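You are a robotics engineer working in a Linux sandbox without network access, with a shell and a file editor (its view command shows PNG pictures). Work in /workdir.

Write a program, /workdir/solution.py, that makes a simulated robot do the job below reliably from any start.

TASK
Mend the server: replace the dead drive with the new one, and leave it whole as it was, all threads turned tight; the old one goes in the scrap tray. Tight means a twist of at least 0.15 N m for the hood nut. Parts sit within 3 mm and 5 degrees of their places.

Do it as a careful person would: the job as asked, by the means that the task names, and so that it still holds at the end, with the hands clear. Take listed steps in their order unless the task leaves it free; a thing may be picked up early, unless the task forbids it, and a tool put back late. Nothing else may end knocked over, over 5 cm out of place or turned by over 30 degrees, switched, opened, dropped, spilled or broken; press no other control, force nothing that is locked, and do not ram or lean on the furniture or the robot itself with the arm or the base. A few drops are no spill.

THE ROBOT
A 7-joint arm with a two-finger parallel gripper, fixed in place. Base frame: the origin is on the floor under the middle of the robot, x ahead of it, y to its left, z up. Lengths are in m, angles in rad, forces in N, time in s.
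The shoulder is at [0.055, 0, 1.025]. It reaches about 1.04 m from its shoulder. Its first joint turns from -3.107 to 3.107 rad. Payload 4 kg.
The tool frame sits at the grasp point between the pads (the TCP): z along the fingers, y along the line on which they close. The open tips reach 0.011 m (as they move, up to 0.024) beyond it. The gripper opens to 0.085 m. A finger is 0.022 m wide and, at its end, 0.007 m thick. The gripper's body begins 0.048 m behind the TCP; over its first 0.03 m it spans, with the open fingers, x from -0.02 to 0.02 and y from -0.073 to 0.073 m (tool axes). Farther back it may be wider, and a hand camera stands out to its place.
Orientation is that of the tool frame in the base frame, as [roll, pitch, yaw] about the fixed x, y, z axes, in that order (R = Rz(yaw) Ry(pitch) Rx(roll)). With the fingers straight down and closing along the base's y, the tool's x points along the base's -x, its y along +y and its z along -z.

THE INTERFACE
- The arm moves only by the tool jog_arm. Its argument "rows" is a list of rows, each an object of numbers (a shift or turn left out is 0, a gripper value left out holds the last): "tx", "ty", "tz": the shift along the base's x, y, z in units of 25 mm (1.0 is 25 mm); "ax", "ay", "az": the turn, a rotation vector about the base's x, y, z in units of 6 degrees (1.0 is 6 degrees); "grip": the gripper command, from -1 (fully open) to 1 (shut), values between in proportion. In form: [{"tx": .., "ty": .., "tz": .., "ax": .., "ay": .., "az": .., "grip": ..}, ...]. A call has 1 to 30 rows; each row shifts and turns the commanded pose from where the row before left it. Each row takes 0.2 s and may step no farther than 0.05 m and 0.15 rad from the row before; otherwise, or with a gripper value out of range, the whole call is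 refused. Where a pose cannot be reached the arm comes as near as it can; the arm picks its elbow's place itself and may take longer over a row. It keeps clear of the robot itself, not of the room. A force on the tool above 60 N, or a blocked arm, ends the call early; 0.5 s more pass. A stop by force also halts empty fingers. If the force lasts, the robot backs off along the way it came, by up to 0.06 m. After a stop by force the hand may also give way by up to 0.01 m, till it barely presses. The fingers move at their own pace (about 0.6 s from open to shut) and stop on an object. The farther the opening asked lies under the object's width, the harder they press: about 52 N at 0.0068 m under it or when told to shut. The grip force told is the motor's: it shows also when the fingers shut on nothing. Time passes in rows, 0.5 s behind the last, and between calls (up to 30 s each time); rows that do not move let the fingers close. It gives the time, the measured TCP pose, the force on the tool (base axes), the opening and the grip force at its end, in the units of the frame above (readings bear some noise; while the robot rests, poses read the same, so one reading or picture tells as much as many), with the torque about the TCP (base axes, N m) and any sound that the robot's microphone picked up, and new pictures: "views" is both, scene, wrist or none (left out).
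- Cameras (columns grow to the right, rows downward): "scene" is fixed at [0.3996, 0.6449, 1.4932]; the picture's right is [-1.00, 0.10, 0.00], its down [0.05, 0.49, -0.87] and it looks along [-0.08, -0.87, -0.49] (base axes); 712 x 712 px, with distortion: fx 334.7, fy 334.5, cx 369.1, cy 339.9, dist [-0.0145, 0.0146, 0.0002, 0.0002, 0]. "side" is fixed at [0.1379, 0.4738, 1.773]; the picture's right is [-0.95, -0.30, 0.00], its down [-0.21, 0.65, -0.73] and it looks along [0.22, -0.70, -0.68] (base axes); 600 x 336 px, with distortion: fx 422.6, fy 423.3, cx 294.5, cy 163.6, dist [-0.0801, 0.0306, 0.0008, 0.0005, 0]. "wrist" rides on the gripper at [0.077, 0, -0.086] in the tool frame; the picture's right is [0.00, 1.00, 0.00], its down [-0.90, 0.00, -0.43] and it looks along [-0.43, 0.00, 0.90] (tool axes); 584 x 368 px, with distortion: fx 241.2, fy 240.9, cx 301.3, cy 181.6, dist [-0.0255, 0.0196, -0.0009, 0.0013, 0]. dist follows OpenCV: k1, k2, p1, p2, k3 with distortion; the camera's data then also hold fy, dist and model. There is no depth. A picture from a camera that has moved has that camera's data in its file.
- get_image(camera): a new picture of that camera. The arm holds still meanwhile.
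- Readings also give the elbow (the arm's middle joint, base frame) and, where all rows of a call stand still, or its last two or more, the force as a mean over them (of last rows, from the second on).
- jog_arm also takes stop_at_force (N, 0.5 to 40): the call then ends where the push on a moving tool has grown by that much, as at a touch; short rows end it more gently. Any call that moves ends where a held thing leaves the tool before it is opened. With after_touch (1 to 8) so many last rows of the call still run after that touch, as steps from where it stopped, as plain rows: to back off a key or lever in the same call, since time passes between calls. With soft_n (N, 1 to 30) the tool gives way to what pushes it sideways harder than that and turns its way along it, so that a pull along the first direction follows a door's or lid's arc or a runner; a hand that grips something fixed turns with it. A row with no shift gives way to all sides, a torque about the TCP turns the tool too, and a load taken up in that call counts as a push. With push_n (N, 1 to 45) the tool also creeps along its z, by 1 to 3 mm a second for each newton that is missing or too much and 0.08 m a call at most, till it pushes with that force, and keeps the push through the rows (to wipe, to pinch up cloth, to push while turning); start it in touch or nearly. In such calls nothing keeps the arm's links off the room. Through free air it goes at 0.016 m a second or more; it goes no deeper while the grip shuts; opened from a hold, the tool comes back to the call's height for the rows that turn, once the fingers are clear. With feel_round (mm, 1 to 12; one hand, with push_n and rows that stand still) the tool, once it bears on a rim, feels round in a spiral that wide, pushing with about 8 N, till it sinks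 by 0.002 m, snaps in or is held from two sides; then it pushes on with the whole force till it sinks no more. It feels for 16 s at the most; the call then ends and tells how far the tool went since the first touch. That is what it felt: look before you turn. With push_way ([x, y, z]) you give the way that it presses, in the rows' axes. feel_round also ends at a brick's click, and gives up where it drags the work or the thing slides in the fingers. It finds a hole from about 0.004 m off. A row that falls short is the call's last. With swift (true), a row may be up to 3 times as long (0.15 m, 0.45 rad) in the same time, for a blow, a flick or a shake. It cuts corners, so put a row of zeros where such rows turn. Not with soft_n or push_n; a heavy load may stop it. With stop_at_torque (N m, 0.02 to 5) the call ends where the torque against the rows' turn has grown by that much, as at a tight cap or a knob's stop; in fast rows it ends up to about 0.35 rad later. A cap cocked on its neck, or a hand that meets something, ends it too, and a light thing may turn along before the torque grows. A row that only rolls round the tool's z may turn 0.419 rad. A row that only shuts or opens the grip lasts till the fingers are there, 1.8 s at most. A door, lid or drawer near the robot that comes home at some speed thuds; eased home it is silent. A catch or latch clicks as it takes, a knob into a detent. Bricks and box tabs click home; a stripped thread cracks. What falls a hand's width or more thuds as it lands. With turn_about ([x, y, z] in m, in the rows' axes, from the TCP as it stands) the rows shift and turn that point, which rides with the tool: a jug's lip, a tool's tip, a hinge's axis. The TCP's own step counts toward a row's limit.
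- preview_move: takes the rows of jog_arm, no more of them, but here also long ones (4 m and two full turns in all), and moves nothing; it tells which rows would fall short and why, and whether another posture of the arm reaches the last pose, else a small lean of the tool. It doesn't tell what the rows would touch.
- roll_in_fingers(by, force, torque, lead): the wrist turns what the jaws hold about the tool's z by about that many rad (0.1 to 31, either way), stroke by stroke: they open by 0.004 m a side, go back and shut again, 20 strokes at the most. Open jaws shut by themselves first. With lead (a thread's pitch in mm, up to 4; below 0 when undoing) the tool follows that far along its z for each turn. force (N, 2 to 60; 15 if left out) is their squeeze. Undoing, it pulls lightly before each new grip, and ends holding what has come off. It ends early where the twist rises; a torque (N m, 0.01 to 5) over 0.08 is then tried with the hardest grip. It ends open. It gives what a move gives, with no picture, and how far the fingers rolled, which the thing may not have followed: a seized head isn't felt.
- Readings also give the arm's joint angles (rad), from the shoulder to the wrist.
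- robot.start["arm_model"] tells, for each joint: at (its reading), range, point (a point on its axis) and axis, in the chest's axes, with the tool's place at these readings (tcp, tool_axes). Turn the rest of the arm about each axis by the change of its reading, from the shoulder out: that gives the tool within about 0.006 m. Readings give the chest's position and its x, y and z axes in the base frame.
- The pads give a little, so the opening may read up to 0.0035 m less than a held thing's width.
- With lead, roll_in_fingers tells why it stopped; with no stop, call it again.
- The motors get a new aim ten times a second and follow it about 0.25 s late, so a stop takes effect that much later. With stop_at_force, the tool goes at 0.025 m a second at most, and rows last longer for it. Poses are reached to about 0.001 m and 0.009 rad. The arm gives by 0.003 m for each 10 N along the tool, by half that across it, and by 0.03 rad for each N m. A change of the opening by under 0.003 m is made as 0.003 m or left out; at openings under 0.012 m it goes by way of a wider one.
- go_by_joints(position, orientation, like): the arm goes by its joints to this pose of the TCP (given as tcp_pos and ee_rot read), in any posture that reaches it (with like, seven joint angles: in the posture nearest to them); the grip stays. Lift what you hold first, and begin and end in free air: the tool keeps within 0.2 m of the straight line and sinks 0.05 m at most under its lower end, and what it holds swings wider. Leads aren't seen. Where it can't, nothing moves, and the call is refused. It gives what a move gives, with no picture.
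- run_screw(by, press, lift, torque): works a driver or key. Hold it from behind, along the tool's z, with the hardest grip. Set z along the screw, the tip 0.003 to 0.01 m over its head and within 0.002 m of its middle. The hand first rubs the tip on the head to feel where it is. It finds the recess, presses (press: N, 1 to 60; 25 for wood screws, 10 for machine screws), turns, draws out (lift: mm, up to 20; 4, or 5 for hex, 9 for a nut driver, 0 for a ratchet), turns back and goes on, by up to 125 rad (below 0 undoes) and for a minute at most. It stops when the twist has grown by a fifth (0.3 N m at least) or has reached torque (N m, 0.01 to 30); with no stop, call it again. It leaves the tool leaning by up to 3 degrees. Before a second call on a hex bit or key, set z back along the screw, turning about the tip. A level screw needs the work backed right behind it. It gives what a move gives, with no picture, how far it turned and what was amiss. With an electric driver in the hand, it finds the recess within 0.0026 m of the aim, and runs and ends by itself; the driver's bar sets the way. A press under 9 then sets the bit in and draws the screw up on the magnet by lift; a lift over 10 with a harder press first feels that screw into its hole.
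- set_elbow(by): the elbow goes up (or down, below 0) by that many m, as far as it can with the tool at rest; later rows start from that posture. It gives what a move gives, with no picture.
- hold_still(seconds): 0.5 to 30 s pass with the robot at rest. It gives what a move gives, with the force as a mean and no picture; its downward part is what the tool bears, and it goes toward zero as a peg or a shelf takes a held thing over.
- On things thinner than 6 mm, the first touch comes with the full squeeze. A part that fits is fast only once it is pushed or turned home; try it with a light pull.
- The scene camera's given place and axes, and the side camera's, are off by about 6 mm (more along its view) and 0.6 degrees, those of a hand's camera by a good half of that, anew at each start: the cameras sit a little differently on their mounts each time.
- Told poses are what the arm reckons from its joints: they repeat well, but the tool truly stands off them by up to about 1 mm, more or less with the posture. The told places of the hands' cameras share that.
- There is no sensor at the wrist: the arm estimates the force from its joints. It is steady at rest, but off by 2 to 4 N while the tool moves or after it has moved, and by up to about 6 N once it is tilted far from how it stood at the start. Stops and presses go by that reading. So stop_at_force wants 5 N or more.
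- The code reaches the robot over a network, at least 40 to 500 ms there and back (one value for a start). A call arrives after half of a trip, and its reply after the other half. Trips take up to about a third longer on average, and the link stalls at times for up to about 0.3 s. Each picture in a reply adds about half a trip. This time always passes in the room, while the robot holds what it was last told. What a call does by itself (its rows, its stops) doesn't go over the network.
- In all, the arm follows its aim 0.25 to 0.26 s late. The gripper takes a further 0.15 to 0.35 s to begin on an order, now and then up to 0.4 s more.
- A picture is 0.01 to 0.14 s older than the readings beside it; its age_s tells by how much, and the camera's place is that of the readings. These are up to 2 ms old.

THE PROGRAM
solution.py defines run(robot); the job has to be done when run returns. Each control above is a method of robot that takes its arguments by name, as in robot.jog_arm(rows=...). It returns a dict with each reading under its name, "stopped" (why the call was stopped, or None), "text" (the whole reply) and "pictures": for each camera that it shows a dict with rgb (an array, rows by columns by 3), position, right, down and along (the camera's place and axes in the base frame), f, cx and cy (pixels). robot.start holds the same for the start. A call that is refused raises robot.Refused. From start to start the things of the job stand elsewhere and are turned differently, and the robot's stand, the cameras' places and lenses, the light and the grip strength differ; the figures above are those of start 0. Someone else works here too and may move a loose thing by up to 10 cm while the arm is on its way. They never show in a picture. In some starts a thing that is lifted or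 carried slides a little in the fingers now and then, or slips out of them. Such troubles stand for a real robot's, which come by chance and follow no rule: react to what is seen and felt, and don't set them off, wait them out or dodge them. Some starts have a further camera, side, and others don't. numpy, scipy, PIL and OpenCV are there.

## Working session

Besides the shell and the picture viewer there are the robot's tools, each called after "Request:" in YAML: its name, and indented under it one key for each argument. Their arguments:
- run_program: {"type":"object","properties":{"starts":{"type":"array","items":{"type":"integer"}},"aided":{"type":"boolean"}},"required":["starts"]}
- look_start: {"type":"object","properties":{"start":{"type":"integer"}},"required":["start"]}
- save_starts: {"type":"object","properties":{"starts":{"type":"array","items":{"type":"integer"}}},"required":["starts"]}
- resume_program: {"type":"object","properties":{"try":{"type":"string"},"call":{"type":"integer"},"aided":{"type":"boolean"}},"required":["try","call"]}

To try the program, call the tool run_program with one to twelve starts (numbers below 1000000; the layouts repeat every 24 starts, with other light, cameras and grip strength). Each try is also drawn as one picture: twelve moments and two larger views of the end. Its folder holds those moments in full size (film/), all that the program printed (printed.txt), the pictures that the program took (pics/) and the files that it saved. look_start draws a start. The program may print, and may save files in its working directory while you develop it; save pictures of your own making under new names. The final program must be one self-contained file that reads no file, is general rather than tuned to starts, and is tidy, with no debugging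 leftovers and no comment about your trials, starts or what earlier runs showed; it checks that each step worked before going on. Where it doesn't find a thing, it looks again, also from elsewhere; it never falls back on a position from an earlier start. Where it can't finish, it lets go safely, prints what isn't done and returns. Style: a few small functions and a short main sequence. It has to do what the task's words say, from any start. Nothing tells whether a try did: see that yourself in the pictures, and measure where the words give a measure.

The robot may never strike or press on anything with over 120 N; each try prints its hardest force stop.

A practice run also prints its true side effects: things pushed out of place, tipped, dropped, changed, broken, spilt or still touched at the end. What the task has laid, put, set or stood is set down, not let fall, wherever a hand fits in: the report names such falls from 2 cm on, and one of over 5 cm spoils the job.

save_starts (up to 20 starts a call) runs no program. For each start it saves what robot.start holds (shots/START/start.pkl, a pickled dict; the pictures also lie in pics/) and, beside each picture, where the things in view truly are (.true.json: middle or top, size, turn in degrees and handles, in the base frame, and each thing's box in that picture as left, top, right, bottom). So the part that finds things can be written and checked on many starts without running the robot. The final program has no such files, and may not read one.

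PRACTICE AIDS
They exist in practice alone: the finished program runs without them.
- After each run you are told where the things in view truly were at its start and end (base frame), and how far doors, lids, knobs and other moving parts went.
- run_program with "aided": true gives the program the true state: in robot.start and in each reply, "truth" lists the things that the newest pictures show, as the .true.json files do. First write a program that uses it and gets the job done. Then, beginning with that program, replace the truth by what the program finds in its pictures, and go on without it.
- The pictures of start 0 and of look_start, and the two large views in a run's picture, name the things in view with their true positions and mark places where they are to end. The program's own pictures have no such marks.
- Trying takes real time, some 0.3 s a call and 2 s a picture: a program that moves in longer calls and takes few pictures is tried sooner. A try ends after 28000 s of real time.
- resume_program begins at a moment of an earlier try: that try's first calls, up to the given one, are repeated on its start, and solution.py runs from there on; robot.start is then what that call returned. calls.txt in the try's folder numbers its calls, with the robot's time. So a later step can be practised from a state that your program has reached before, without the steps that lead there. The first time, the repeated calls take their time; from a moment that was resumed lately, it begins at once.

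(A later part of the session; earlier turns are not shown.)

```bash
cd /workdir && cat dev/parts.py
```

```text
# ---------------------------------------------------------------- the parts
# Each part's frame lies in the middle of its foot. The server's x runs along the row of bays.

CASE_HEIGHT, HOOD_HEIGHT, POST_TOP = 0.083, 0.049, 0.129
HANDLE_LENGTH, HANDLE_WIDTH, HANDLE_HEIGHT = 0.044, 0.014, 0.018
HOOD_TOP = CASE_HEIGHT + HOOD_HEIGHT
STUDS = (-0.064, 0.064)
BAYS, BAY_FLOOR = (-0.036, -0.012, 0.012, 0.036), 0.012
NUT_RADIUS, NUT_HEIGHT, COLLAR_HEIGHT, NUT_PITCH = 0.0107, 0.013, 0.0035, 0.8
DRIVE_THICKNESS, DRIVE_WIDTH, DRIVE_BODY, DRIVE_HEIGHT = 0.015, 0.072, 0.1, 0.115
TRAY_FLOOR, TRAY_HEIGHT = 0.004, 0.034

SERVER_SHAPE = box(0.08, 0.05, 0, HOOD_TOP)
HOOD_BOX, HOOD_WALL = box(0.08, 0.05, 0, HOOD_HEIGHT), 0.002
HANDLE_SHAPE = box(HANDLE_LENGTH / 2, HANDLE_WIDTH / 2, HOOD_HEIGHT, HOOD_HEIGHT + HANDLE_HEIGHT)
HOOD_SHAPE = np.vstack([HOOD_BOX, HANDLE_SHAPE])
DRIVE_SHAPE, DRIVE_NECK = box(0.008, 0.037, 0, DRIVE_HEIGHT), np.array([0, 0, 0.07])
TRAY_SHAPE = box(0.085, 0.075, 0, TRAY_HEIGHT)

# A nut is a knurled wheel on a narrower collar.
NUT_RIMS = [circle(NUT_RADIUS, z, count=48) for z in (COLLAR_HEIGHT, NUT_HEIGHT - 0.0004)]
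NUT_WHEEL, NUT_COLLAR = np.vstack(NUT_RIMS)[:, :3], np.vstack([circle(0.0074, z) for z in (0, COLLAR_HEIGHT)])[:, :3]
NUT_SHAPE = np.vstack([NUT_WHEEL, NUT_COLLAR])
NUT_ON_SIDE, NUT_FLIPPED = resting(NUT_SHAPE, (0, np.pi / 2, 0)), resting(NUT_SHAPE, (0, np.pi, 0))

# The flat faces of a drive: those of its coloured body and tab, and those of its bare disk and its labels.
DRIVE_BLOCK = box(0.0075, 0.036, 0, DRIVE_BODY)
DRIVE_COLOURED = np.vstack([sides(DRIVE_BLOCK), sides(box(0.006, 0.018, DRIVE_BODY, DRIVE_HEIGHT))[:5]])
DRIVE_PLAIN = np.vstack([sides(box(0.0075, 0.033, 0, 0.067))[[0, 1, 5]], sides(box(0.0075, 0.025, 0.0755, 0.092))[:2],
                         sides(box(0.0075, 0.027, 0.011, 0.062))[:2], sides(box(0.0041, 0.0155, 0, DRIVE_HEIGHT))[4:5]])


def server_edges(eye):
    return rectangle(0.08, 0.05, HOOD_TOP)


def hood_edges(eye):
    return rectangle(0.08, 0.05, HOOD_HEIGHT)


def hood_faces(eye):
    """The hood's faces that are turned most toward `eye`. Those seen at a slant only mirror the bench."""
    cosines = facing(sides(HOOD_BOX), eye)
    return sides(HOOD_BOX)[cosines >= min(0.35, cosines.max())]


def hood_outline(eye):
    return np.vstack(borders(hood_faces(eye), 0.004))


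def case_edges(eye):
    """The labels on the drives' tabs, the two posts and the rim."""
    return np.vstack([rectangle(0.0041, 0.0155, BAY_FLOOR + DRIVE_HEIGHT, x, 0.002) for x in BAYS]
                     + [circle(0.0057, POST_TOP, x, 24) for x in STUDS]
                     + [rectangle(0.0765, 0.0465, CASE_HEIGHT, step=0.005)])


def nut_outline(eye):
    """The wheel's outline, and what stands out from it of the collar's."""
    wheel, collar = (silhouette(shape, eye, 0.0013) for shape in (NUT_WHEEL, NUT_COLLAR))
    rays = collar[:, :3] - eye
    on_wheel = eye[:2] + rays[:, :2] * (COLLAR_HEIGHT - eye[2]) / rays[:, 2:]
    return np.vstack([wheel, collar[np.linalg.norm(on_wheel, axis=1) > NUT_RADIUS]])


def nut_edges(eye):
    """The wheel's upper rim, and what shows of the lower."""
    lower, upper = NUT_RIMS
    return np.vstack([upper, lower[lower[:, :2] @ eye[:2] > NUT_RADIUS ** 2]])


def drive_edges(eye):
    shown = DRIVE_PLAIN[facing(DRIVE_PLAIN, eye) > 0.25]
    return np.vstack(borders(shown, 0.002) + [silhouette(DRIVE_BLOCK, eye, 0.004)])


def paint_hood(view, pose):
    return view.covered(apply(pose, np.vstack(hood_faces(view.eye_in(pose))))) & view.clear


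def paint_drive(view, pose):
    """The mask that a drive's colour makes in a picture."""
    mask, eye = np.zeros_like(view.clear), view.eye_in(pose)
    for faces, value in ((DRIVE_COLOURED, 1), (DRIVE_PLAIN, 0)):
        for pixels in view.project(apply(pose, faces))[facing(faces, eye) > 0]:
            cv2.fillConvexPoly(mask, np.int32(pixels * 16), value, shift=4)
    return mask & view.clear


# A place where the fingers, closing along the y of `site`, can take a piece of a part. They may lean by `lean` at most.
# necks: how far up the site's z they take it when they come straight down that axis, and when they lean.
Hold = namedtuple("Hold", "site piece width necks lean")
QUARTERS = [frame(turn=(0, 0, turn)) for turn in ROUND[::3]]
NUT_HOLDS = [Hold(frame(turn=(0, 0, turn)), NUT_SHAPE, 2 * NUT_RADIUS, (0.0067, 0.0067), 4) for turn in ROUND]
NUT_HOLDS += [Hold(frame((0, 0, NUT_HEIGHT / 2), (turn, 0, 0)), NUT_SHAPE, NUT_HEIGHT, (0, 0), 4)
              for turn in ROUND[3::6]]
DRIVE_HOLDS = [Hold(site, DRIVE_SHAPE, width, (0.083, 0.064), 4)
               for site, width in zip(QUARTERS, [DRIVE_WIDTH, DRIVE_THICKNESS] * 2)]
HOOD_HOLDS = [Hold(site, HANDLE_SHAPE, width, (0.056, 0.056), 1)
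              for site, width in zip(QUARTERS, [HANDLE_WIDTH, HANDLE_LENGTH] * 2)]
HOOD_HOLDS += [Hold(frame((end, 0, 0), (np.pi, 0, 0)) @ site, HOOD_BOX, HOOD_WALL, (-0.01, -0.01), 0.9)
               for end in (-0.079, 0.079) for site in QUARTERS[1::2]]

# edges: those that show best when a part stands upright; outline: when it doesn't. room: its margin on the bench.
Part = namedtuple("Part", "name shape edges outline room holds paint", defaults=[None] * 5)
SERVER = Part("server", SERVER_SHAPE, server_edges, server_edges, 0.012)
CASE = Part("open case", SERVER_SHAPE, case_edges)
HOOD = Part("hood", HOOD_SHAPE, hood_edges, hood_outline, 0.03, HOOD_HOLDS, paint_hood)
NUT = Part("nut", NUT_SHAPE, nut_edges, nut_outline, 0.035, NUT_HOLDS)
DEAD_DRIVE = Part("dead drive", DRIVE_SHAPE, drive_edges, drive_edges, 0.04, DRIVE_HOLDS, paint_drive)
NEW_DRIVE = DEAD_DRIVE._replace(name="new drive")
TRAY, HOLDER = Part("scrap tray", TRAY_SHAPE), Part("drive holder", box(0.045, 0.06, 0, 0.02))

# The boxes that the hand has to keep out of.
SOLIDS = {CASE.name: [box(0.08, 0.05, 0, CASE_HEIGHT), box(0.044, 0.036, 0, BAY_FLOOR + DRIVE_HEIGHT),
                      *(box(0.005, 0.005, 0, HOOD_TOP + 0.01) + (x, 0, 0) for x in STUDS)],
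          HOOD.name: [HOOD_BOX, HANDLE_SHAPE],
          TRAY.name: walls(0.085, 0.075, TRAY_HEIGHT),
          HOLDER.name: [box(0.012, 0.04, 0, 0.02), *walls(0.045, 0.06, 0.008)],
          NEW_DRIVE.name: [DRIVE_SHAPE]}


def edges_at(part, pose):
    return part.edges if tilt_of(pose) < 0.12 else part.outline


def is_orange(view):
    return (view.tint[..., 0] < -0.3) & (view.tint[..., 1] > 0.3) & (view.smooth[..., 0] > 90)


def is_red(view):
    return (view.tint[..., 0] < -0.4) & (view.tint[..., 1] < 0.25) & (view.smooth[..., 0] > 50)


def is_blue(view):
    return (view.tint[..., 0] > 0) & (view.tint[..., 1] < -0.18) & (view.smooth[..., 2] > 50)


def is_green(view, bench_tint):
    tint = view.tint - bench_tint
    return ndimage.binary_opening((tint[..., 0] > 0.05) & (tint[..., 1] > 0.075), np.ones((2, 2)))


def is_bench(view, bench_tint):
    return np.linalg.norm(cv2.blur(view.tint, (3, 3)) - bench_tint, axis=2) < 0.08


def is_metal(view, metal_tint):
    grey = np.linalg.norm(cv2.blur(view.tint, (3, 3)) - metal_tint, axis=2) < 0.07
    bright = view.grey > 0.45 * np.median(view.grey)
    return ndimage.binary_opening(ndimage.binary_fill_holes(grey & bright & (view.clear > 0)), np.ones((9, 9)))


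def crop_to_bench(view, bench_tint):
    """Leave out of a picture what is seen against the floor."""
    for patch in blobs(is_bench(view, bench_tint), 1, 40)[:1]:
        view.clear &= cv2.fillConvexPoly(np.zeros_like(view.clear), cv2.convexHull(np.int32(patch)), 1)
    return view


def tint_round(view, pose, radii):
    """The commonest tint on rings round a pose."""
    tints = view.read(view.tint, apply(pose, np.vstack([circle(radius, 0, count=100)[:, :3] for radius in radii])))
    if not len(tints):
        return np.zeros(2)
    alike = np.linalg.norm(tints[:, None] - tints, axis=2) < 0.04
    return tints[alike[alike.sum(axis=1).argmax()]].mean(axis=0)


def spot_hoods(view, z, z_spread=0.0):
    """Hoods with their foot near height z: a dark handle amid the right outline."""
    for patch in dark_patches(view, z + HOOD_HEIGHT, 0.04):
        handle, length, width = footprint(view, patch, z + HOOD_HEIGHT + 0.7 * HANDLE_HEIGHT)
        if 0.03 < length < 0.065 and 0.008 < width < 0.032:
            guess = level((*handle[:2, 3], z), yaw_of(handle))
            pose, share = fit_edges([view], hood_edges, guess, (0.01, 0.01, z_spread, 0, 0, 0.2))
            if apart(pose, guess) < 0.012:
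                yield pose, share


def handle_contrast(views, hood):
    """How a hood's handle stands out from what shows at both its ends. A hidden one is given the benefit of doubt."""
    def colours(*places):
        points = apply(hood, [(x, 0, HOOD_HEIGHT + 0.7 * HANDLE_HEIGHT) for x in places])
        logs = np.log(np.vstack([view.read(view.smooth, points) for view in views]) + 8)
        return 4 * logs - 3.4 * logs.mean(axis=1, keepdims=True)

    samples = colours(-0.012, 0, 0.012), colours(-0.032, -0.04), colours(0.032, 0.04)
    if hood[2, 2] < -0.5 or not all(map(len, samples)):
        return 0.1
    handle, left, right = (np.median(sample, axis=0) for sample in samples)
    return np.linalg.norm([handle - left, handle - right], axis=1).min() - 0.4 * np.linalg.norm(left - right)


def fit_drive(views, rough, overlap):
    drive, _ = fit_edges(views, drive_edges, rough, [0.003] * 3 + [0.05] * 3, (4, 3, 2, 2))
    upright = level(apply(drive, DRIVE_NECK) - DRIVE_NECK, yaw_of(drive))
    return upright if tilt_of(drive) < 0.1 else drive, overlap


def fit_fallen_hood(views, rough, overlap):
    """Fit a hood's box, which may be rolled against `rough`; then tell its top by the dark handle."""
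    def rolled(pose, angle):
        return pose @ frame((0, 0, HOOD_HEIGHT / 2), (angle, 0, 0)) @ frame((0, 0, -HOOD_HEIGHT / 2))

    def fitted(guess):
        for reaches in ((16, 12, 8), (8, 5, 3, 2)):
            guess, share = fit_edges(views, hood_outline, guess, [0.01] * 3 + [0.15] * 3, reaches)
        return guess, share if overlap > 0.6 else 0

    hood, share = best(fitted(shifted(rolled(rough, angle), z=z))
                       for angle in np.linspace(-0.45, 0.45, 7) for z in (-0.015, 0, 0.015))
    return max(hood, rolled(hood, np.pi), key=lambda pose: handle_contrast(views, pose)), share


def spot_servers(view):
    """Hoods at any height that stand out from a coloured ground, as their likenesses on the leaflet don't."""
    for hood, share in chain(*(spot_hoods(view, z, 0.03) for z in np.arange(0.62, 0.95, 0.025))):
        ground = tint_round(view, hood, (0.12, 0.15, 0.2))
        if share > 0.7 and np.linalg.norm(ground - tint_round(view, shifted(hood, z=HOOD_HEIGHT), (0.035,))) > 0.08:
            yield hood, share


def spot_cases(view, z):
    """Open cases that stand at height z, by the blue of the good drives."""
    for patch in blobs(is_blue(view), 60, 4)[:3]:
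        bar = footprint(view, patch, z + BAY_FLOOR + DRIVE_BODY)[0]
        guesses = [level((*bar[:2, 3], z), yaw_of(bar) + turn) @ frame((x, 0, 0))
                   for turn in (0, np.pi / 2) for x in np.arange(-0.048, 0.05, 0.006)]
        rough, _ = best(fit_edges([view], case_edges, guess, (0.01, 0.01, 0, 0, 0, 0.2), reaches=(8, 5, 3, 2))
                        for guess in guesses)
        yield fit_edges([view], case_edges, rough, (0.005, 0.005, 0, 0, 0, 0.1), reaches=(3, 2, 2))


def spot_trays(view, z):
    for patch in blobs(is_orange(view), 400, 2)[:3]:
        rim, *size = footprint(view, patch, z + TRAY_HEIGHT)
        yield shifted(rim, z=-TRAY_HEIGHT), 1 - 8 * np.abs(size - np.ptp(TRAY_SHAPE[:, :2], axis=0)).sum()


def spot_colour(view, mask, z, gap):
    """Patches of a part's colour near height z, in pieces up to `gap` apart, with how much of the part each is."""
    for patch in blobs(mask, 40, view.span(gap, z))[:5]:
        pose, length, _ = footprint(view, patch, z)
        if 0.04 < length < 0.3:
            yield pose, len(patch) / view.span(0.025, z) ** 2


def shows_hole(view, place):
    """Whether the middle is dark, as it is in a nut that lies flat at this place."""
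    middle, around = (view.sample(view.grey, view.project(apply(place, points))) for points in
                      (lattice(box(0.002, 0.002, NUT_HEIGHT, NUT_HEIGHT), (5, 5, 1)), circle(0.006, NUT_HEIGHT)[:, :3]))
    return middle.min() < 0.8 * np.percentile(around, 25)


def spot_flat_nuts(view, z, where):
    """Nuts that lie flat at height z, at places that `where` allows."""
    def edges(eye):
        return np.vstack([nut_edges(eye), circle(0.0028, NUT_HEIGHT, count=12)])

    guesses = [frame((x, y, z)) for x, y, _ in rings(view, z + NUT_HEIGHT, NUT_RADIUS)]
    for guess in [guess for guess in guesses[:40] if where(guess)][:6]:
        nut, share = best(fit_edges([view], edges, shifted(guess, x, y), (0.002, 0.002, 0, 0, 0, 0), (3, 2, 2))
                          for x, y in product((0, -0.004, 0.004), repeat=2))
        yield nut, share if shows_hole(view, nut) else 0.6 * share


def spot_fallen_nuts(view, z, where):
    """Nuts that lie on their side at height z, at places that `where` allows."""
    def merit(fit):
        """A nut is greyer than its shadow on the green bench."""
        return fit[1] - 10 * view.tint[view.covered(apply(fit[0], NUT_SHAPE)) > 0, 0].mean()

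    for patch in dark_patches(view, z, 0.025, (0.6, 0.7, 0.8)):
        middle, length, width = footprint(view, patch, z + NUT_RADIUS)
        place = frame((*middle[:2, 3], z))
        if 0.016 < length < 0.034 and width > 0.008 and where(place):
            pivots = [shifted(place, x, y) for x, y in ((0, 0), *circle(0.003, 0, count=4)[:, :2])]
            fits = [fit_edges([view], nut_outline, pivot @ frame(turn=(0, 0, turn)) @ NUT_ON_SIDE,
                              (0.003, 0.003, 0, 0, 0, 0.3), (4, 3, 2, 2), pivot) for pivot in pivots for turn in ROUND]
            nut, share = max(fits, key=merit)
            mask = view.covered(apply(nut, NUT_SHAPE))
            common = mask[patch[:, 1], patch[:, 0]].sum()
            share = (share + common / (mask.sum() + len(patch) - common)) / 2
            yield nut, 0.6 * share if shows_hole(view, place) else share


def spot_nuts(view, z, where):
    return chain(spot_flat_nuts(view, z, where), spot_fallen_nuts(view, z, where))
```

```bash
cd /workdir && cat dev/arm.py
```

```text
# ---------------------------------------------------------------- the arm

OPEN, PLAY, MOST_TILT = 0.085, 0.016, 1.01
DOWN = frame(turn=(np.pi, 0, 0))


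class Setback(Exception):
    """A step went wrong; it may be tried again."""


class OutOfReach(Setback):
    """The arm can't get there."""


def hand(xyz, heading=0.0, lean=0.0):
    """A tool pose: fingers down, the camera toward `heading`, the fingers leaning that way by `lean`."""
    return level(xyz, heading) @ frame(turn=(0, -lean, 0)) @ DOWN


def hand_pieces(gap):
    """Points throughout each piece of the gripper, its camera and the wrist, in the tool frame."""
    fingers = [(piece[:, None] + piece).reshape(-1, 3) / 2 for piece in finger_pieces(gap)]
    camera = lattice(box(0.03, 0.045, -0.115, -0.07) + (0.07, 0, 0), (4, 7, 2))
    wrist = np.vstack([circle(0.049, z, count=24)[:, :3] for z in np.linspace(-0.34, -0.08, 18)])
    return fingers + [camera, wrist]


def backed(tool, by):
    return tool @ frame((0, 0, -by))


def step_between(a, b):
    """The shift and the turn, in the base's axes, from one pose to another."""
    return np.concatenate([b[:3, 3] - a[:3, 3], turn_of(b[:3, :3] @ a[:3, :3].T)])


def stepped(pose, step):
    return frame(pose[:3, 3] + step[:3], step[3:]) @ frame(turn=turn_of(pose))


def steps_along(poses):
    return [step_between(a, b) for a, b in zip(poses, poses[1:])]


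def rows_of(steps):
    units = np.repeat([0.025, np.radians(6)], 3)
    return [dict(zip(("tx", "ty", "tz", "ax", "ay", "az"), (step / units).tolist())) for step in steps]


class Arm:
    """Moves in whole poses, and keeps track of the pose that it aims at and of what the fingers hold."""

    def __init__(self, robot):
        self.robot, self.reading = robot, robot.start
        model = robot.start["arm_model"]
        joints = np.array(model["point"])
        self.shoulder = np.array([*joints[0, :2], joints[1, 2]]) + robot.start["chest position"]
        self.span = np.linalg.norm(np.diff(joints[[1, 3, 5]], axis=0), axis=1).sum() - 0.014
        self.wrist = np.linalg.norm(model["tcp"] - joints[5])
        self.eye = apply(np.linalg.inv(self.tool), robot.start["pictures"]["wrist"]["position"])
        self.aim, self.mount, self.sounds = self.tool, np.eye(4), ""
        self.part = self.load = self.width = None

    @property
    def tool(self):
        return frame(self.reading["tcp_pos"], Rotation.from_euler("xyz", self.reading["ee_rot"]).as_rotvec())

    @property
    def gap(self):
        return self.reading["finger_gap"]

    @property
    def pinching(self):
        return self.gap > 0.005 and self.reading["grip_force"] > 10

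    def do(self, control, **arguments):
        try:
            self.reading = getattr(self.robot, control)(**arguments)
        except self.robot.Refused as refusal:
            raise Setback(str(refusal))
        self.sounds += str(self.reading.get("heard", ""))
        if self.reading["stopped"] or control in ("roll_in_fingers", "set_elbow"):
            self.aim = self.tool
        if self.part and (self.gap < self.width - 0.005 or "left the tool" in self.reading["text"]):
            part, self.part = self.part, None
            self.do("hold_still", seconds=1.5)
            raise Setback(f"the {part.name} slipped out of the fingers")
        return self.reading["stopped"] or ""

    def look(self, past_load=True):
        held = [apply(self.load, self.part.shape)] if past_load and self.part else []
        picture = self.robot.get_image(camera="wrist")["pictures"]["wrist"]
        return View(picture, self.mount, self.tool, self.gap, held)

    def reaches(self, tool):
        return np.linalg.norm(backed(tool, self.wrist)[:3, 3] - self.shoulder) <= self.span

    def bearing(self, pose):
        x, y = pose[:2, 3] - self.shoulder[:2]
        return np.arctan2(y, x)

    def polar(self, tool, spin_near=0.0):
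        """A tool pose as seen from the shoulder: bearing, radius, height, two tilts and the wrist's spin."""
        bearing = self.bearing(tool)
        turned = level((0, 0, 0), -bearing) @ tool @ DOWN
        tilt = np.cross((0, 0, 1), turned[:3, 2]) / np.sinc(tilt_of(turned) / np.pi)
        spin = spin_near + wrap(yaw_of(frame(turn=-tilt) @ turned) - spin_near)
        return np.array([bearing, np.linalg.norm(tool[:2, 3] - self.shoulder[:2]), tool[2, 3], *tilt[:2], spin])

    def unpolar(self, values):
        bearing, radius, z, tilt_x, tilt_y, spin = values
        tilted = level((*self.shoulder[:2], z), bearing) @ frame((radius, 0, 0), (tilt_x, tilt_y, 0))
        return tilted @ frame(turn=(0, 0, spin)) @ DOWN

    def spin(self, tool):
        return abs(self.polar(tool)[5])

    def drawn_in(self, values, change=(0, -0.002, 0, 0, 0, 0)):
        """The pose of these polar values, changed bit by bit till the arm reaches it."""
        for count in range(100):
            tool = self.unpolar(values + count * np.array(change))
            if self.reaches(tool):
                return tool
        raise OutOfReach("a place is too far off")

    def leaned(self, tool):
        return self.drawn_in(self.polar(tool), (0, -0.0005, 0, 0, -0.01, 0))

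    def jog(self, steps, **options):
        """Run the steps, a row each. Gives why they were stopped, if they were."""
        for first in range(0, len(steps), 30):
            for step in steps[first:first + 30]:
                self.aim = stepped(self.aim, step)
            stopped = self.do("jog_arm", rows=rows_of(steps[first:first + 30]), **options)
            if stopped:
                return stopped
        miss = step_between(self.aim, self.tool)
        if np.linalg.norm(miss[:3]) < 0.002 and np.linalg.norm(miss[3:]) < 0.02:
            self.aim = stepped(self.aim, 0.25 * miss)
        return ""

    def move(self, target, pace=0.005, **options):
        start, step = self.aim, step_between(self.aim, target)
        count = int(max(np.linalg.norm(step[:3]) / pace, np.linalg.norm(step[3:]) / 0.06)) + 1
        stopped = self.jog([step / count] * count, **options)
        if stopped and "row's line" in self.reading["text"]:
            gone = step_between(start, self.tool)[:3] @ step[:3] / max(step[:3] @ step[:3], 1e-12)
            self.aim = stepped(start, gone * step)
        return stopped

    def glide(self, target, pace=0.005, force=12):
        """Go straight to the target, feeling for anything in the way."""
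        for _ in range(2):
            if not self.move(target, pace, stop_at_force=force):
                return
        raise Setback("something is in the way")

    def touch(self, depth, force=6, pace=0.002):
        """Go down by `depth` at most. Tells whether something was met."""
        return bool(self.move(shifted(self.aim, z=-depth), pace, stop_at_force=force))

    def path(self, corners):
        """Poses from the tool's own through corners that are given as polar values."""
        pace, poses = (0.016 if self.part else 0.028), [self.aim]
        for a, b in zip(corners, corners[1:]):
            change = np.abs(b - a)
            length = np.linalg.norm([change[0] * max(a[1], b[1]), change[1], change[2]])
            count = int(np.ceil(max(length, change[[0, 3, 4, 5]].sum() / 3.2) / pace))
            for share in np.arange(1, count + 1) / max(count, 1):
                poses.append(self.drawn_in(a + (b - a) * share ** 2 * (3 - 2 * share)))
        return poses

    def passable(self, poses):
        some = [poses[i] for i in np.unique(np.linspace(0, len(poses) - 1, 31).round().astype(int))]
        return len(some) < 2 or "every row" in self.robot.preview_move(rows=rows_of(steps_along(some)))["text"]

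    def travel(self, target, over):
        """Go up over a height, round the shoulder, and down to the target; by a wider way near the robot's mast."""
        start, end = self.polar(self.aim, self.reading["joint angles"][6]), self.polar(target)
        height = over + max(self.depth(self.unpolar(values)) for values in np.linspace(start, end, 9))
        floor = np.array([-np.inf, -np.inf, height, -np.inf, -np.inf, -np.inf])
        wide = np.array([end[0], 0.6, height + 0.11, 0, 0, end[5]])
        for by_way_of in ([], [wide]):
            poses = self.path([start, np.maximum(start, floor), *by_way_of, np.maximum(end, floor)])
            if self.passable(poses + self.path([np.maximum(end, floor), end])[1:]):
                break
        else:
            raise OutOfReach("the arm can't get to a place")
        stopped = self.jog(steps_along(poses))
        if stopped:
            raise (OutOfReach if "robot's body" in stopped else Setback)("the arm was stopped on its way")
        if end[2] < height:
            self.glide(target)

    def open(self, gap):
        self.part, gap = None, min(gap, OPEN)
        if abs(self.gap - gap) > 0.003:
            self.do("jog_arm", rows=[{"grip": 1 - 2 * gap / OPEN}])

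    def grasp(self, part, pose, width, aside=0.0):
        """Shut the fingers on the part at `pose`. It is `width` wide there; its middle comes to lie `aside` of them."""
        self.do("jog_arm", rows=[{"grip": 1.0}])
        self.do("hold_still", seconds=0.5)
        if abs(self.gap - width) > 0.004:
            self.open(max(width, self.gap) + PLAY)
            raise Setback(f"the fingers missed the {part.name}")
        self.part, self.load, self.width, self.sounds = part, np.linalg.inv(self.tool) @ pose, width, ""
        self.load[1, 3] = aside

    @property
    def held(self):
        """The held part's pose."""
        return self.tool @ self.load

    def placing(self, pose):
        """The tool pose that puts the held part at `pose`."""
        return pose @ np.linalg.inv(self.load)

    def depth(self, tool):
        """How far the hand, or what it holds, reaches below the TCP in this pose."""
        points = hand_pieces(0) + ([apply(self.load, self.part.shape)] if self.part else [])
        return tool[2, 3] - apply(tool, np.vstack(points))[:, 2].min()
```

```bash
cd /workdir && sed -n 1,400p dev/job.py
```

```text
# ---------------------------------------------------------------- finding things

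HEADROOM = 0.16  # above the bench, over all that is worked on


class BenchMap:
    """Where the bench top is bare."""

    CELL = 0.005

    def __init__(self, views, server, tint):
        x, y = np.mgrid[-1:1:self.CELL, -1:1:self.CELL]
        self.points, self.bare = np.dstack([x, y, np.full(x.shape, server[2, 3])]), np.zeros(x.shape, bool)
        for view in views:
            bare = ndimage.binary_erosion(ndimage.median_filter(is_bench(view, tint), 3), iterations=3, border_value=1)
            self.bare |= view.sample(view.clear & bare, view.project(self.points)) > 0
        self.mark(server, SERVER_SHAPE, margin=0.015)

    def mark(self, pose, shape, bare=False, margin=0.0):
        """Note the bench under a shape as taken, or as bare."""
        half = np.abs(shape[:, :2]).max(axis=0) + margin
        self.bare[(np.abs(apply(np.linalg.inv(pose), self.points)[..., :2]) < half).all(axis=2)] = bare
        self.distance = ndimage.distance_transform_edt(self.bare) - ndimage.distance_transform_edt(~self.bare)

    def room(self, places):
        """How far each place lies from the nearest thing or edge; below zero within one."""
        cells = (np.moveaxis(places[..., :2], -1, 0) + 1) / self.CELL
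        return ndimage.map_coordinates(self.distance, cells, order=1, mode="nearest") * self.CELL

    def spots(self, pose, shape, margin):
        """Poses on the bench, turned like `pose`, where a shape has room; the nearest first."""
        places = self.points[self.bare][::3]
        room = self.room(places[:, None] + apply(level((0, 0, 0), yaw_of(pose)), lattice(shape, (9, 9, 1)))).min(axis=1)
        cost = np.linalg.norm(places[:, :2] - pose[:2, 3], axis=1) + 10 * np.maximum(margin - room, 0)
        return (level(places[i], yaw_of(pose)) for i in np.argsort(cost) if room[i] > min(margin / 3, 0.012))


def turned_like(pose, other):
    """The pose of a part that looks alike both ways round, taken the way nearer to `other`."""
    return pose if pose[:3, 0] @ other[:3, 0] > 0 else pose @ frame(turn=(0, 0, np.pi))


class Lookout:
    """The robot at the bench, with what it knows of the things there."""

    def __init__(self, robot):
        self.arm = Arm(robot)
        self.bench = 0.75
        self.tint = self.metal = self.map = self.server = None
        self.places = {}

    def go(self, target):
        self.arm.travel(target, self.bench + HEADROOM)

    def look_from(self, tool):
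        self.go(self.arm.leaned(tool))
        if not self.arm.part:
            self.arm.open(OPEN)
        return self.arm.look()

    def looks_from(self, tools):
        """Pictures from those of the poses that the arm can get to."""
        for tool in tools:
            with suppress(OutOfReach):
                yield self.look_from(tool)

    def overviews(self, bearings=None):
        """Pictures from high over the bench."""
        for bearing in self.arm.bearing(self.server) + np.array([0, 0.55, -0.55]) if bearings is None else bearings:
            stands = [(bearing, radius, self.bench + z, 0, -0.35, 0) for radius, z in ((0.48, 0.43), (0.58, 0.32))]
            yield from islice(self.looks_from(map(self.arm.unpolar, stands)), 1)

    def above(self, pose):
        """The tool pose that has the camera straight over a thing."""
        return hand((*pose[:2, 3], self.bench + 0.325), self.arm.bearing(pose), 0.35) @ frame(-self.arm.eye)

    def search(self, near):
        """Pictures of where a thing was, then of the whole bench, then of what the server hides from those."""
        yield from self.looks_from([] if near is None else [self.above(near)])
        yield from self.overviews()
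        corners = (-0.15, -0.1, 0), (-0.13, 0.07, 0), (0.13, 0.07, 0), (0.15, -0.1, 0)
        yield from self.looks_from(self.above(self.server @ frame(corner)) for corner in corners)

    def amid_bench(self, view, pose, radius):
        """Whether the bench shows round a thing, as it doesn't round the pictures on the leaflet."""
        around = np.vstack([circle(share * radius, self.bench)[:, :3] for share in (1, 1.3, 1.6)])
        bare = view.read(is_bench(view, self.tint), around + (*pose[:2, 3], 0))
        return bare.sum() > 0.27 * len(bare) and apart(pose, self.server) < 0.7

    def find(self, part, spot, size, least=0.7, measure=None):
        """Search for a part with `spot`, and prove each sighting from straight above, or with `measure`."""
        def seen(view):
            return sorted((fit for fit in spot(view) if self.amid_bench(view, fit[0], size)), key=lambda fit: -fit[1])

        def from_above(rough):
            return best(fit for fit in seen(self.look_from(self.above(rough))) if apart(fit[0], rough) < 0.6 * size)

        for view in self.search(self.places.get(part.name)):
            for rough in [rough for rough, share in seen(view)[:3] if share > 0.6 * least]:
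                with suppress(OutOfReach):
                    pose, share = (measure or from_above)(rough)
                    if share > least and apply(pose, part.shape)[:, 2].min() > self.bench - 0.02:
                        return pose
        raise Setback(f"the {part.name} is not to be seen")

    def note(self, part, pose):
        """Note where a part is. It keeps the way round that it was last known to have."""
        self.places[part.name] = turned_like(pose, self.places.get(part.name, self.server))
        return self.places[part.name]

    def find_server(self, z_spread=0.0):
        self.places[SERVER.name] = self.server
        hood = self.find(SERVER, lambda view: spot_hoods(view, self.bench + CASE_HEIGHT, z_spread), 0.13)
        self.server = self.note(SERVER, level((*hood[:2, 3], self.bench), yaw_of(hood)))
        self.places[HOOD.name] = shifted(self.server, z=CASE_HEIGHT)

    def find_case(self):
        self.places[CASE.name] = self.server
        self.server = self.note(CASE, self.find(CASE, lambda view: spot_cases(view, self.bench), 0.13, 0.6))

    def find_tray(self):
        return self.note(TRAY, self.find(TRAY, lambda view: spot_trays(view, self.bench), 0.13, 0.75))

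    def colour(self, part, view):
        if part is HOOD:
            return is_metal(crop_to_bench(view, self.tint), self.metal)
        return is_red(view) if part is DEAD_DRIVE else is_green(view, self.tint)

    def find_by_colour(self, part, middle, fit, least):
        """Find a part by its colour, and how it stands or lies by several pictures. `fit` refines that pose."""
        def patches(view):
            return spot_colour(view, self.colour(part, view), self.bench + 0.06, 0 if part is HOOD else 0.035)

        def measure(rough):
            stands = [self.above(rough) @ frame((x, y, 0)) for x, y in ((0, 0), (0, -0.07), (-0.08, 0), (0, 0.07))]
            views = [self.look_from(stands[0]), *self.looks_from(stands[1:])]
            around = np.vstack([circle(0.11, z)[:, :3] for z in (0, HEADROOM)]) + (*rough[:2, 3], self.bench)
            masks = [self.colour(part, view) & view.clear & view.covered(around) for view in views]
            return fit(views, *match_masks(views, masks, part.paint, middle))

        return self.find(part, patches, 0.1, least, measure)

    def find_drive(self, drive):
        return self.note(drive, self.find_by_colour(drive, DRIVE_NECK, fit_drive, 0.5))

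    def find_hood(self):
        def upright(view):
            return chain(spot_hoods(view, self.bench), spot_hoods(view, self.bench + CASE_HEIGHT))

        with suppress(Setback):
            return self.note(HOOD, self.find(HOOD, upright, 0.13))
        return self.note(HOOD, self.find_by_colour(HOOD, HOOD_BOX.mean(axis=0), fit_fallen_hood, 0.55))

    def find_supplies(self):
        self.find_tray()
        self.places[HOLDER.name] = self.find_drive(NEW_DRIVE)

    def nut_on_hood(self):
        """A nut that lies loose on the hood of the shut server, if there is one."""
        def loose(pose):
            x, y, _ = np.abs(apply(np.linalg.inv(self.server), pose[:3, 3]))
            return x < 0.08 and y < 0.05 and np.hypot(x - STUDS[1], y) > 0.011

        nuts = spot_nuts(self.look_from(self.above(self.server)), self.bench + HOOD_TOP, loose)
        nut, share = best(fit for fit in nuts if loose(fit[0]))
        return nut if share > 0.7 else None

    def nut_on_bench(self, size, least):
        """A nut with bare bench `size` away from it, and not under the leaflet that stands behind the server."""
        def nuts(view):
            return spot_nuts(view, self.bench, lambda pose: self.amid_bench(view, pose, size)
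                             and (np.linalg.inv(self.server) @ pose)[1, 3] < 0.13)

        return self.find(NUT, nuts, size, least)

    def find_nut(self):
        """Find a loose nut. One that lies flat where it was put has kept its way up."""
        nut = self.nut_on_hood()
        for size, least in ((0.022, 0.65), (0.11, 0.7), (0.11, 0.5)):
            with suppress(Setback):
                nut = self.nut_on_bench(size, least) if nut is None else nut
        if nut is None:
            raise Setback("no loose nut is to be seen")
        last = self.places.get(NUT.name, nut)
        return nut @ NUT_FLIPPED if apart(nut, last) < 0.03 and nut[2, 2] * last[2, 2] < -0.5 else nut

    def map_bench(self):
        self.map = BenchMap(list(self.overviews()), self.server, self.tint)

    def free_spot(self, near, shape, margin):
        for spot in self.map.spots(near, shape, margin):
            if 0.3 < apart(spot, frame(self.arm.shoulder)) < 0.64:
                return spot
        raise Setback("there is no room on the bench")

    def bearings(self):
        """Where to look first: toward the orange tray in the fixed cameras' pictures, then round the hand."""
        start = self.arm.bearing(self.arm.tool)
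        for name, picture in self.arm.robot.start["pictures"].items():
            view = View(picture)
            for patch in blobs(is_orange(view), 100)[:2] if name != "wrist" else []:
                place = frame(view.on_plane([patch.mean(axis=0)], self.bench)[0])
                if apart(place, frame(self.arm.shoulder)) < 1 and abs(self.arm.bearing(place) - start) < 1.8:
                    yield self.arm.bearing(place)
        yield from np.clip(start + np.array([0, -0.6, 0.6, -1.2, 1.2]), -2.8, 2.8)

    def survey(self):
        for glimpse in self.overviews(self.bearings()):
            hood, _ = best(spot_servers(glimpse))
            for view in [] if hood is None else self.overviews([self.arm.bearing(hood)]):
                hood, _ = best(spot_servers(view))
                if hood is not None:
                    square = level((0, 0, 0), self.arm.bearing(hood) - np.pi / 2)
                    self.server = turned_like(shifted(hood, z=-CASE_HEIGHT), square)
                    self.bench, self.tint = self.server[2, 3], tint_round(view, self.server, (0.15, 0.2, 0.25, 0.3))
                    self.metal = tint_round(view, shifted(hood, z=HOOD_HEIGHT), (0.035,))
                    self.places[HOOD.name] = hood
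                    return
        raise Setback("the server is not to be seen")

    def calibrate(self):
        """Find how the hand's camera truly sits, from pictures of the hood all round."""
        self.find_server(z_spread=0.01)
        stands = [(0, 0, 0.13, 0), (-0.01, 0, 0.06, 0), (-0.05, -0.02, 0.06, 1), (0, -0.02, 0.13, 1),
                  (0.05, -0.02, 0.06, 1), (0.01, 0, 0.06, 2), (0, 0, 0.13, 2)]
        views = [self.look_from(self.server @ hand((x, y, HOOD_TOP + z), quarter * np.pi / 2))
                 for x, y, z, quarter in stands]
        server, share = fit_edges(views, server_edges, self.server, (0.01, 0.01, 0, 0, 0, 0.05),
                                  (16, 12, 8, 5, 3, 2, 2, 2), mount_spread=[0.004] * 3 + [0.008] * 3)
        if share < 0.75:
            raise Setback("the pictures of the hood don't agree")
        self.server, self.arm.mount = server, views[0].mount


# ---------------------------------------------------------------- handling things


def grips_on(part):
    """The ways to hold a part: how far each is from the straight grip, the tool's pose on the part, and the width.

    The finger tips stay short of the faces that they point at, so that the part can lie on either.
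    """
    for hold, lean in product(part.holds, np.arange(-20, 22) * np.pi / 21):
        if abs(lean) < hold.lean:
            tip = tip_reach(hold.width)
            grip = backed(hand((0, 0, hold.necks[int(lean != 0)]), 0, lean), tip - 0.0055)
            ahead = np.sign(grip[:3, 2].round(2))
            tips, piece = apply(grip, box(0.011, 0, tip, tip)), apply(np.linalg.inv(hold.site), hold.piece)
            beyond = np.maximum((tips * ahead).max(axis=0) - (piece * ahead).max(axis=0) + 0.0015, 0)
            grip = hold.site @ shifted(grip, *-beyond * ahead)
            straight, tilt = lean == 0 and hold.width == part.holds[0].width, tilt_of(grip @ DOWN)
            yield 0 if straight else 3 + 2 * tilt + 3 * (tilt > MOST_TILT), grip, hold.width


class Handler(Lookout):
    """Takes parts up and puts them down."""

    def __init__(self, robot):
        super().__init__(robot)
        self.failed = []

    def awkwardness(self, tool, gap, part=None):
        """How ill a pose suits the hand; without bound out of reach, or where it would meet anything but `part`."""
        tilt, poses = tilt_of(tool @ DOWN), (tool, backed(tool, 0.06), shifted(tool, z=0.04))
        if tilt > MOST_TILT or self.arm.spin(tool) > 2.5 or not all(map(self.arm.reaches, poses)):
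            return np.inf
        solids = [(box(2, 2, -1, 0), self.server)]
        for name, pose in {**self.places, CASE.name: self.server}.items():
            if part is None or name != part.name:
                solids += [(shape, pose) for shape in SOLIDS.get(name, [])]
        cost = 0.1 * tilt + 0.05 * self.arm.spin(tool)
        for failed in self.failed:
            cost += 2 * np.exp(-np.sum((step_between(tool, failed) / np.repeat([0.03, 0.5], 3)) ** 2))
        for points in (apply(tool, piece) for piece in hand_pieces(gap)):
            depth = max(depth_in(shape, pose, points).max() for shape, pose in solids)
            room = self.map.room(points[points[:, 2] < self.bench + HOOD_TOP]).min(initial=1)
            cost += np.inf if depth > 0.001 else 20 * max(depth + 0.015, 0) + 5 * np.clip(0.02 - room, 0, 0.04)
        return cost

    def try_best(self, options, cost, act):
        """Act on the cheapest of the options that the arm can get to. Gives that option."""
        costs = [cost(option) for option in options]
        for i in [i for i in np.argsort(costs)[:20] if costs[i] < np.inf]:
            with suppress(OutOfReach):
                act(options[i])
                return options[i]
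        raise Setback("the hand has no way there")

    def handier(self, place, *poses):
        """Of the two grips across a place on a part, the one that spins the wrist less at these poses of it."""
        grips = [hand(place, heading) for heading in (0, np.pi)]
        return min(grips, key=lambda grip: max(self.arm.spin(pose @ grip) for pose in poses))

    def feel_bench(self):
        """Take the bench's height with the finger tips."""
        self.map_bench()
        spot = self.free_spot(self.server, box(0.04, 0.04, 0, 0), 0.035)
        self.arm.open(0.036)
        tools = [spot @ hand((0, 0, 0.025), heading) for heading in ROUND]
        self.try_best(tools, lambda tool: self.awkwardness(tool, 0.036), lambda tool: self.go(backed(tool, 0.025)))
        heights = []
        while len(heights) < 2 or abs(heights[-1] - heights[-2]) > 0.001:
            if len(heights) > 5 or not self.arm.touch(0.06, pace=0.001 if heights else 0.003):
                raise Setback("the bench was not felt")
            heights.append(self.arm.tool[2, 3] - tip_reach(self.arm.gap))
            self.arm.move(shifted(self.arm.tool, z=0.008))
        self.bench = self.server[2, 3] = heights[-1]

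    def look_again(self, part, pose):
        """A part's pose by a new picture, and how well that shows it. A drive is only seen to be still there."""
        view = self.arm.look()
        if part.shape is DRIVE_SHAPE:
            painted = part.paint(view, pose)
            return pose, (painted & self.colour(part, view)).sum() / max(painted.sum(), 1)
        return fit_edges([view], edges_at(part, pose), pose, (0.004, 0.004, 0, 0, 0, 0.05), pivot=frame(pose[:3, 3]))

    def line_up(self, part, pose, grip, back):
        """Bring the hand to `back` short of its grip on a part, by what the camera shows. Gives the part's pose."""
        self.go(backed(pose @ grip, back))
        for _ in range(3):
            seen, share = self.look_again(part, pose)
            if share < 0.45 and part is HOOD and tilt_of(pose) > 1:
                break  # its faces mirror the bench from here
            if share < 0.45:
                raise Setback(f"the {part.name} is no longer where it was seen")
            change, pose = apart(seen, pose), seen
            self.arm.move(backed(pose @ grip, back))
            if change < 0.0015:
                break
        return pose

    def take(self, part, pose, grip, width):
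        """Line up before a part, put the fingers round it and grasp it."""
        self.failed.append(pose @ grip)
        self.arm.open(width + PLAY)
        pose = self.line_up(part, pose, grip, 0.06 if part.shape is DRIVE_SHAPE else 0.035)
        self.arm.glide(pose @ grip, 0.003, 8)
        self.arm.grasp(part, pose, width, np.linalg.inv(grip)[1, 3])
        self.failed.clear()

    def locate(self, part):
        return self.find_nut() if part is NUT else self.find_hood() if part is HOOD else self.find_drive(part)

    def fetch(self, part, pose):
        """Take a part by the straight grip. One that lies or stands awkwardly is first set up elsewhere."""
        def cost(way):
            detour, grip, width = way
            return detour + self.awkwardness(pose @ grip, min(width + PLAY, OPEN), part)

        for _ in range(5):
            detour, _, _ = self.try_best(list(grips_on(part)), cost, lambda way: self.take(part, pose, *way[1:]))
            if not detour:
                return
            self.lift(HEADROOM)
            self.park(pose, room=0.08 if part is NUT else 0)
            pose = self.locate(part)
        raise Setback(f"the {part.name} can't be set upright")

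    def lift(self, to, force=15):
        """Lift the hand straight up, till it and its load are this high over the bench."""
        by = self.bench + to + self.arm.depth(self.arm.tool) - self.arm.tool[2, 3]
        self.arm.glide(self.arm.drawn_in(self.arm.polar(shifted(self.arm.aim, z=max(by, 0)))), 0.004, force)

    def check_load(self):
        """See how the held part lies now: it may have slid along the fingers, or swung between them."""
        arm = self.arm
        if arm.part is not NUT:
            view, spread = arm.look(past_load=False), (0.003, 0.001, 0.003, 0.01, 0.04, 0.01)
            guesses = [arm.tool @ frame((0, 0, slide), (0, swing, 0)) @ arm.load
                       for slide in (0, -0.003, 0.003, 0.006, 0.009) for swing in np.linspace(-0.16, 0.16, 9)]
            edges = edges_at(arm.part, arm.held)
            pose, share = best(fit_edges([view], edges, guess, spread, (5, 3, 2, 2), arm.tool) for guess in guesses)
            if share > 0.8:
                arm.load = np.linalg.inv(arm.tool) @ pose

    def lower(self, pose, over):
        """Lower the held part from `over` a pose till it bears on something. Gives how high it stopped."""
        self.arm.move(self.arm.placing(shifted(pose, z=over)))
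        for _ in range(2):
            self.arm.touch(over + 0.012)
            over = self.arm.held[2, 3] - pose[2, 3]
            if over < 0.002:
                break
        if over < -0.009:
            raise Setback(f"nothing was felt under the {self.arm.part.name}")
        return over

    def seat(self, pose, over, slack):
        """Put the held part home; where it lands on an edge, try a little to each side."""
        self.go(self.arm.placing(shifted(pose, z=over)))
        self.check_load()
        around = np.vstack([circle(radius, 0, count=6)[:, :3] for radius in (0.0012, 0.0024)])
        for count, offset in enumerate([(0, 0, 0), (0, 0, 0), *around]):
            if self.lower(pose @ frame(offset), over) < slack:
                return
            self.arm.move(shifted(self.arm.aim, z=0.006))
            if count % 4 == 0:
                self.check_load()
```

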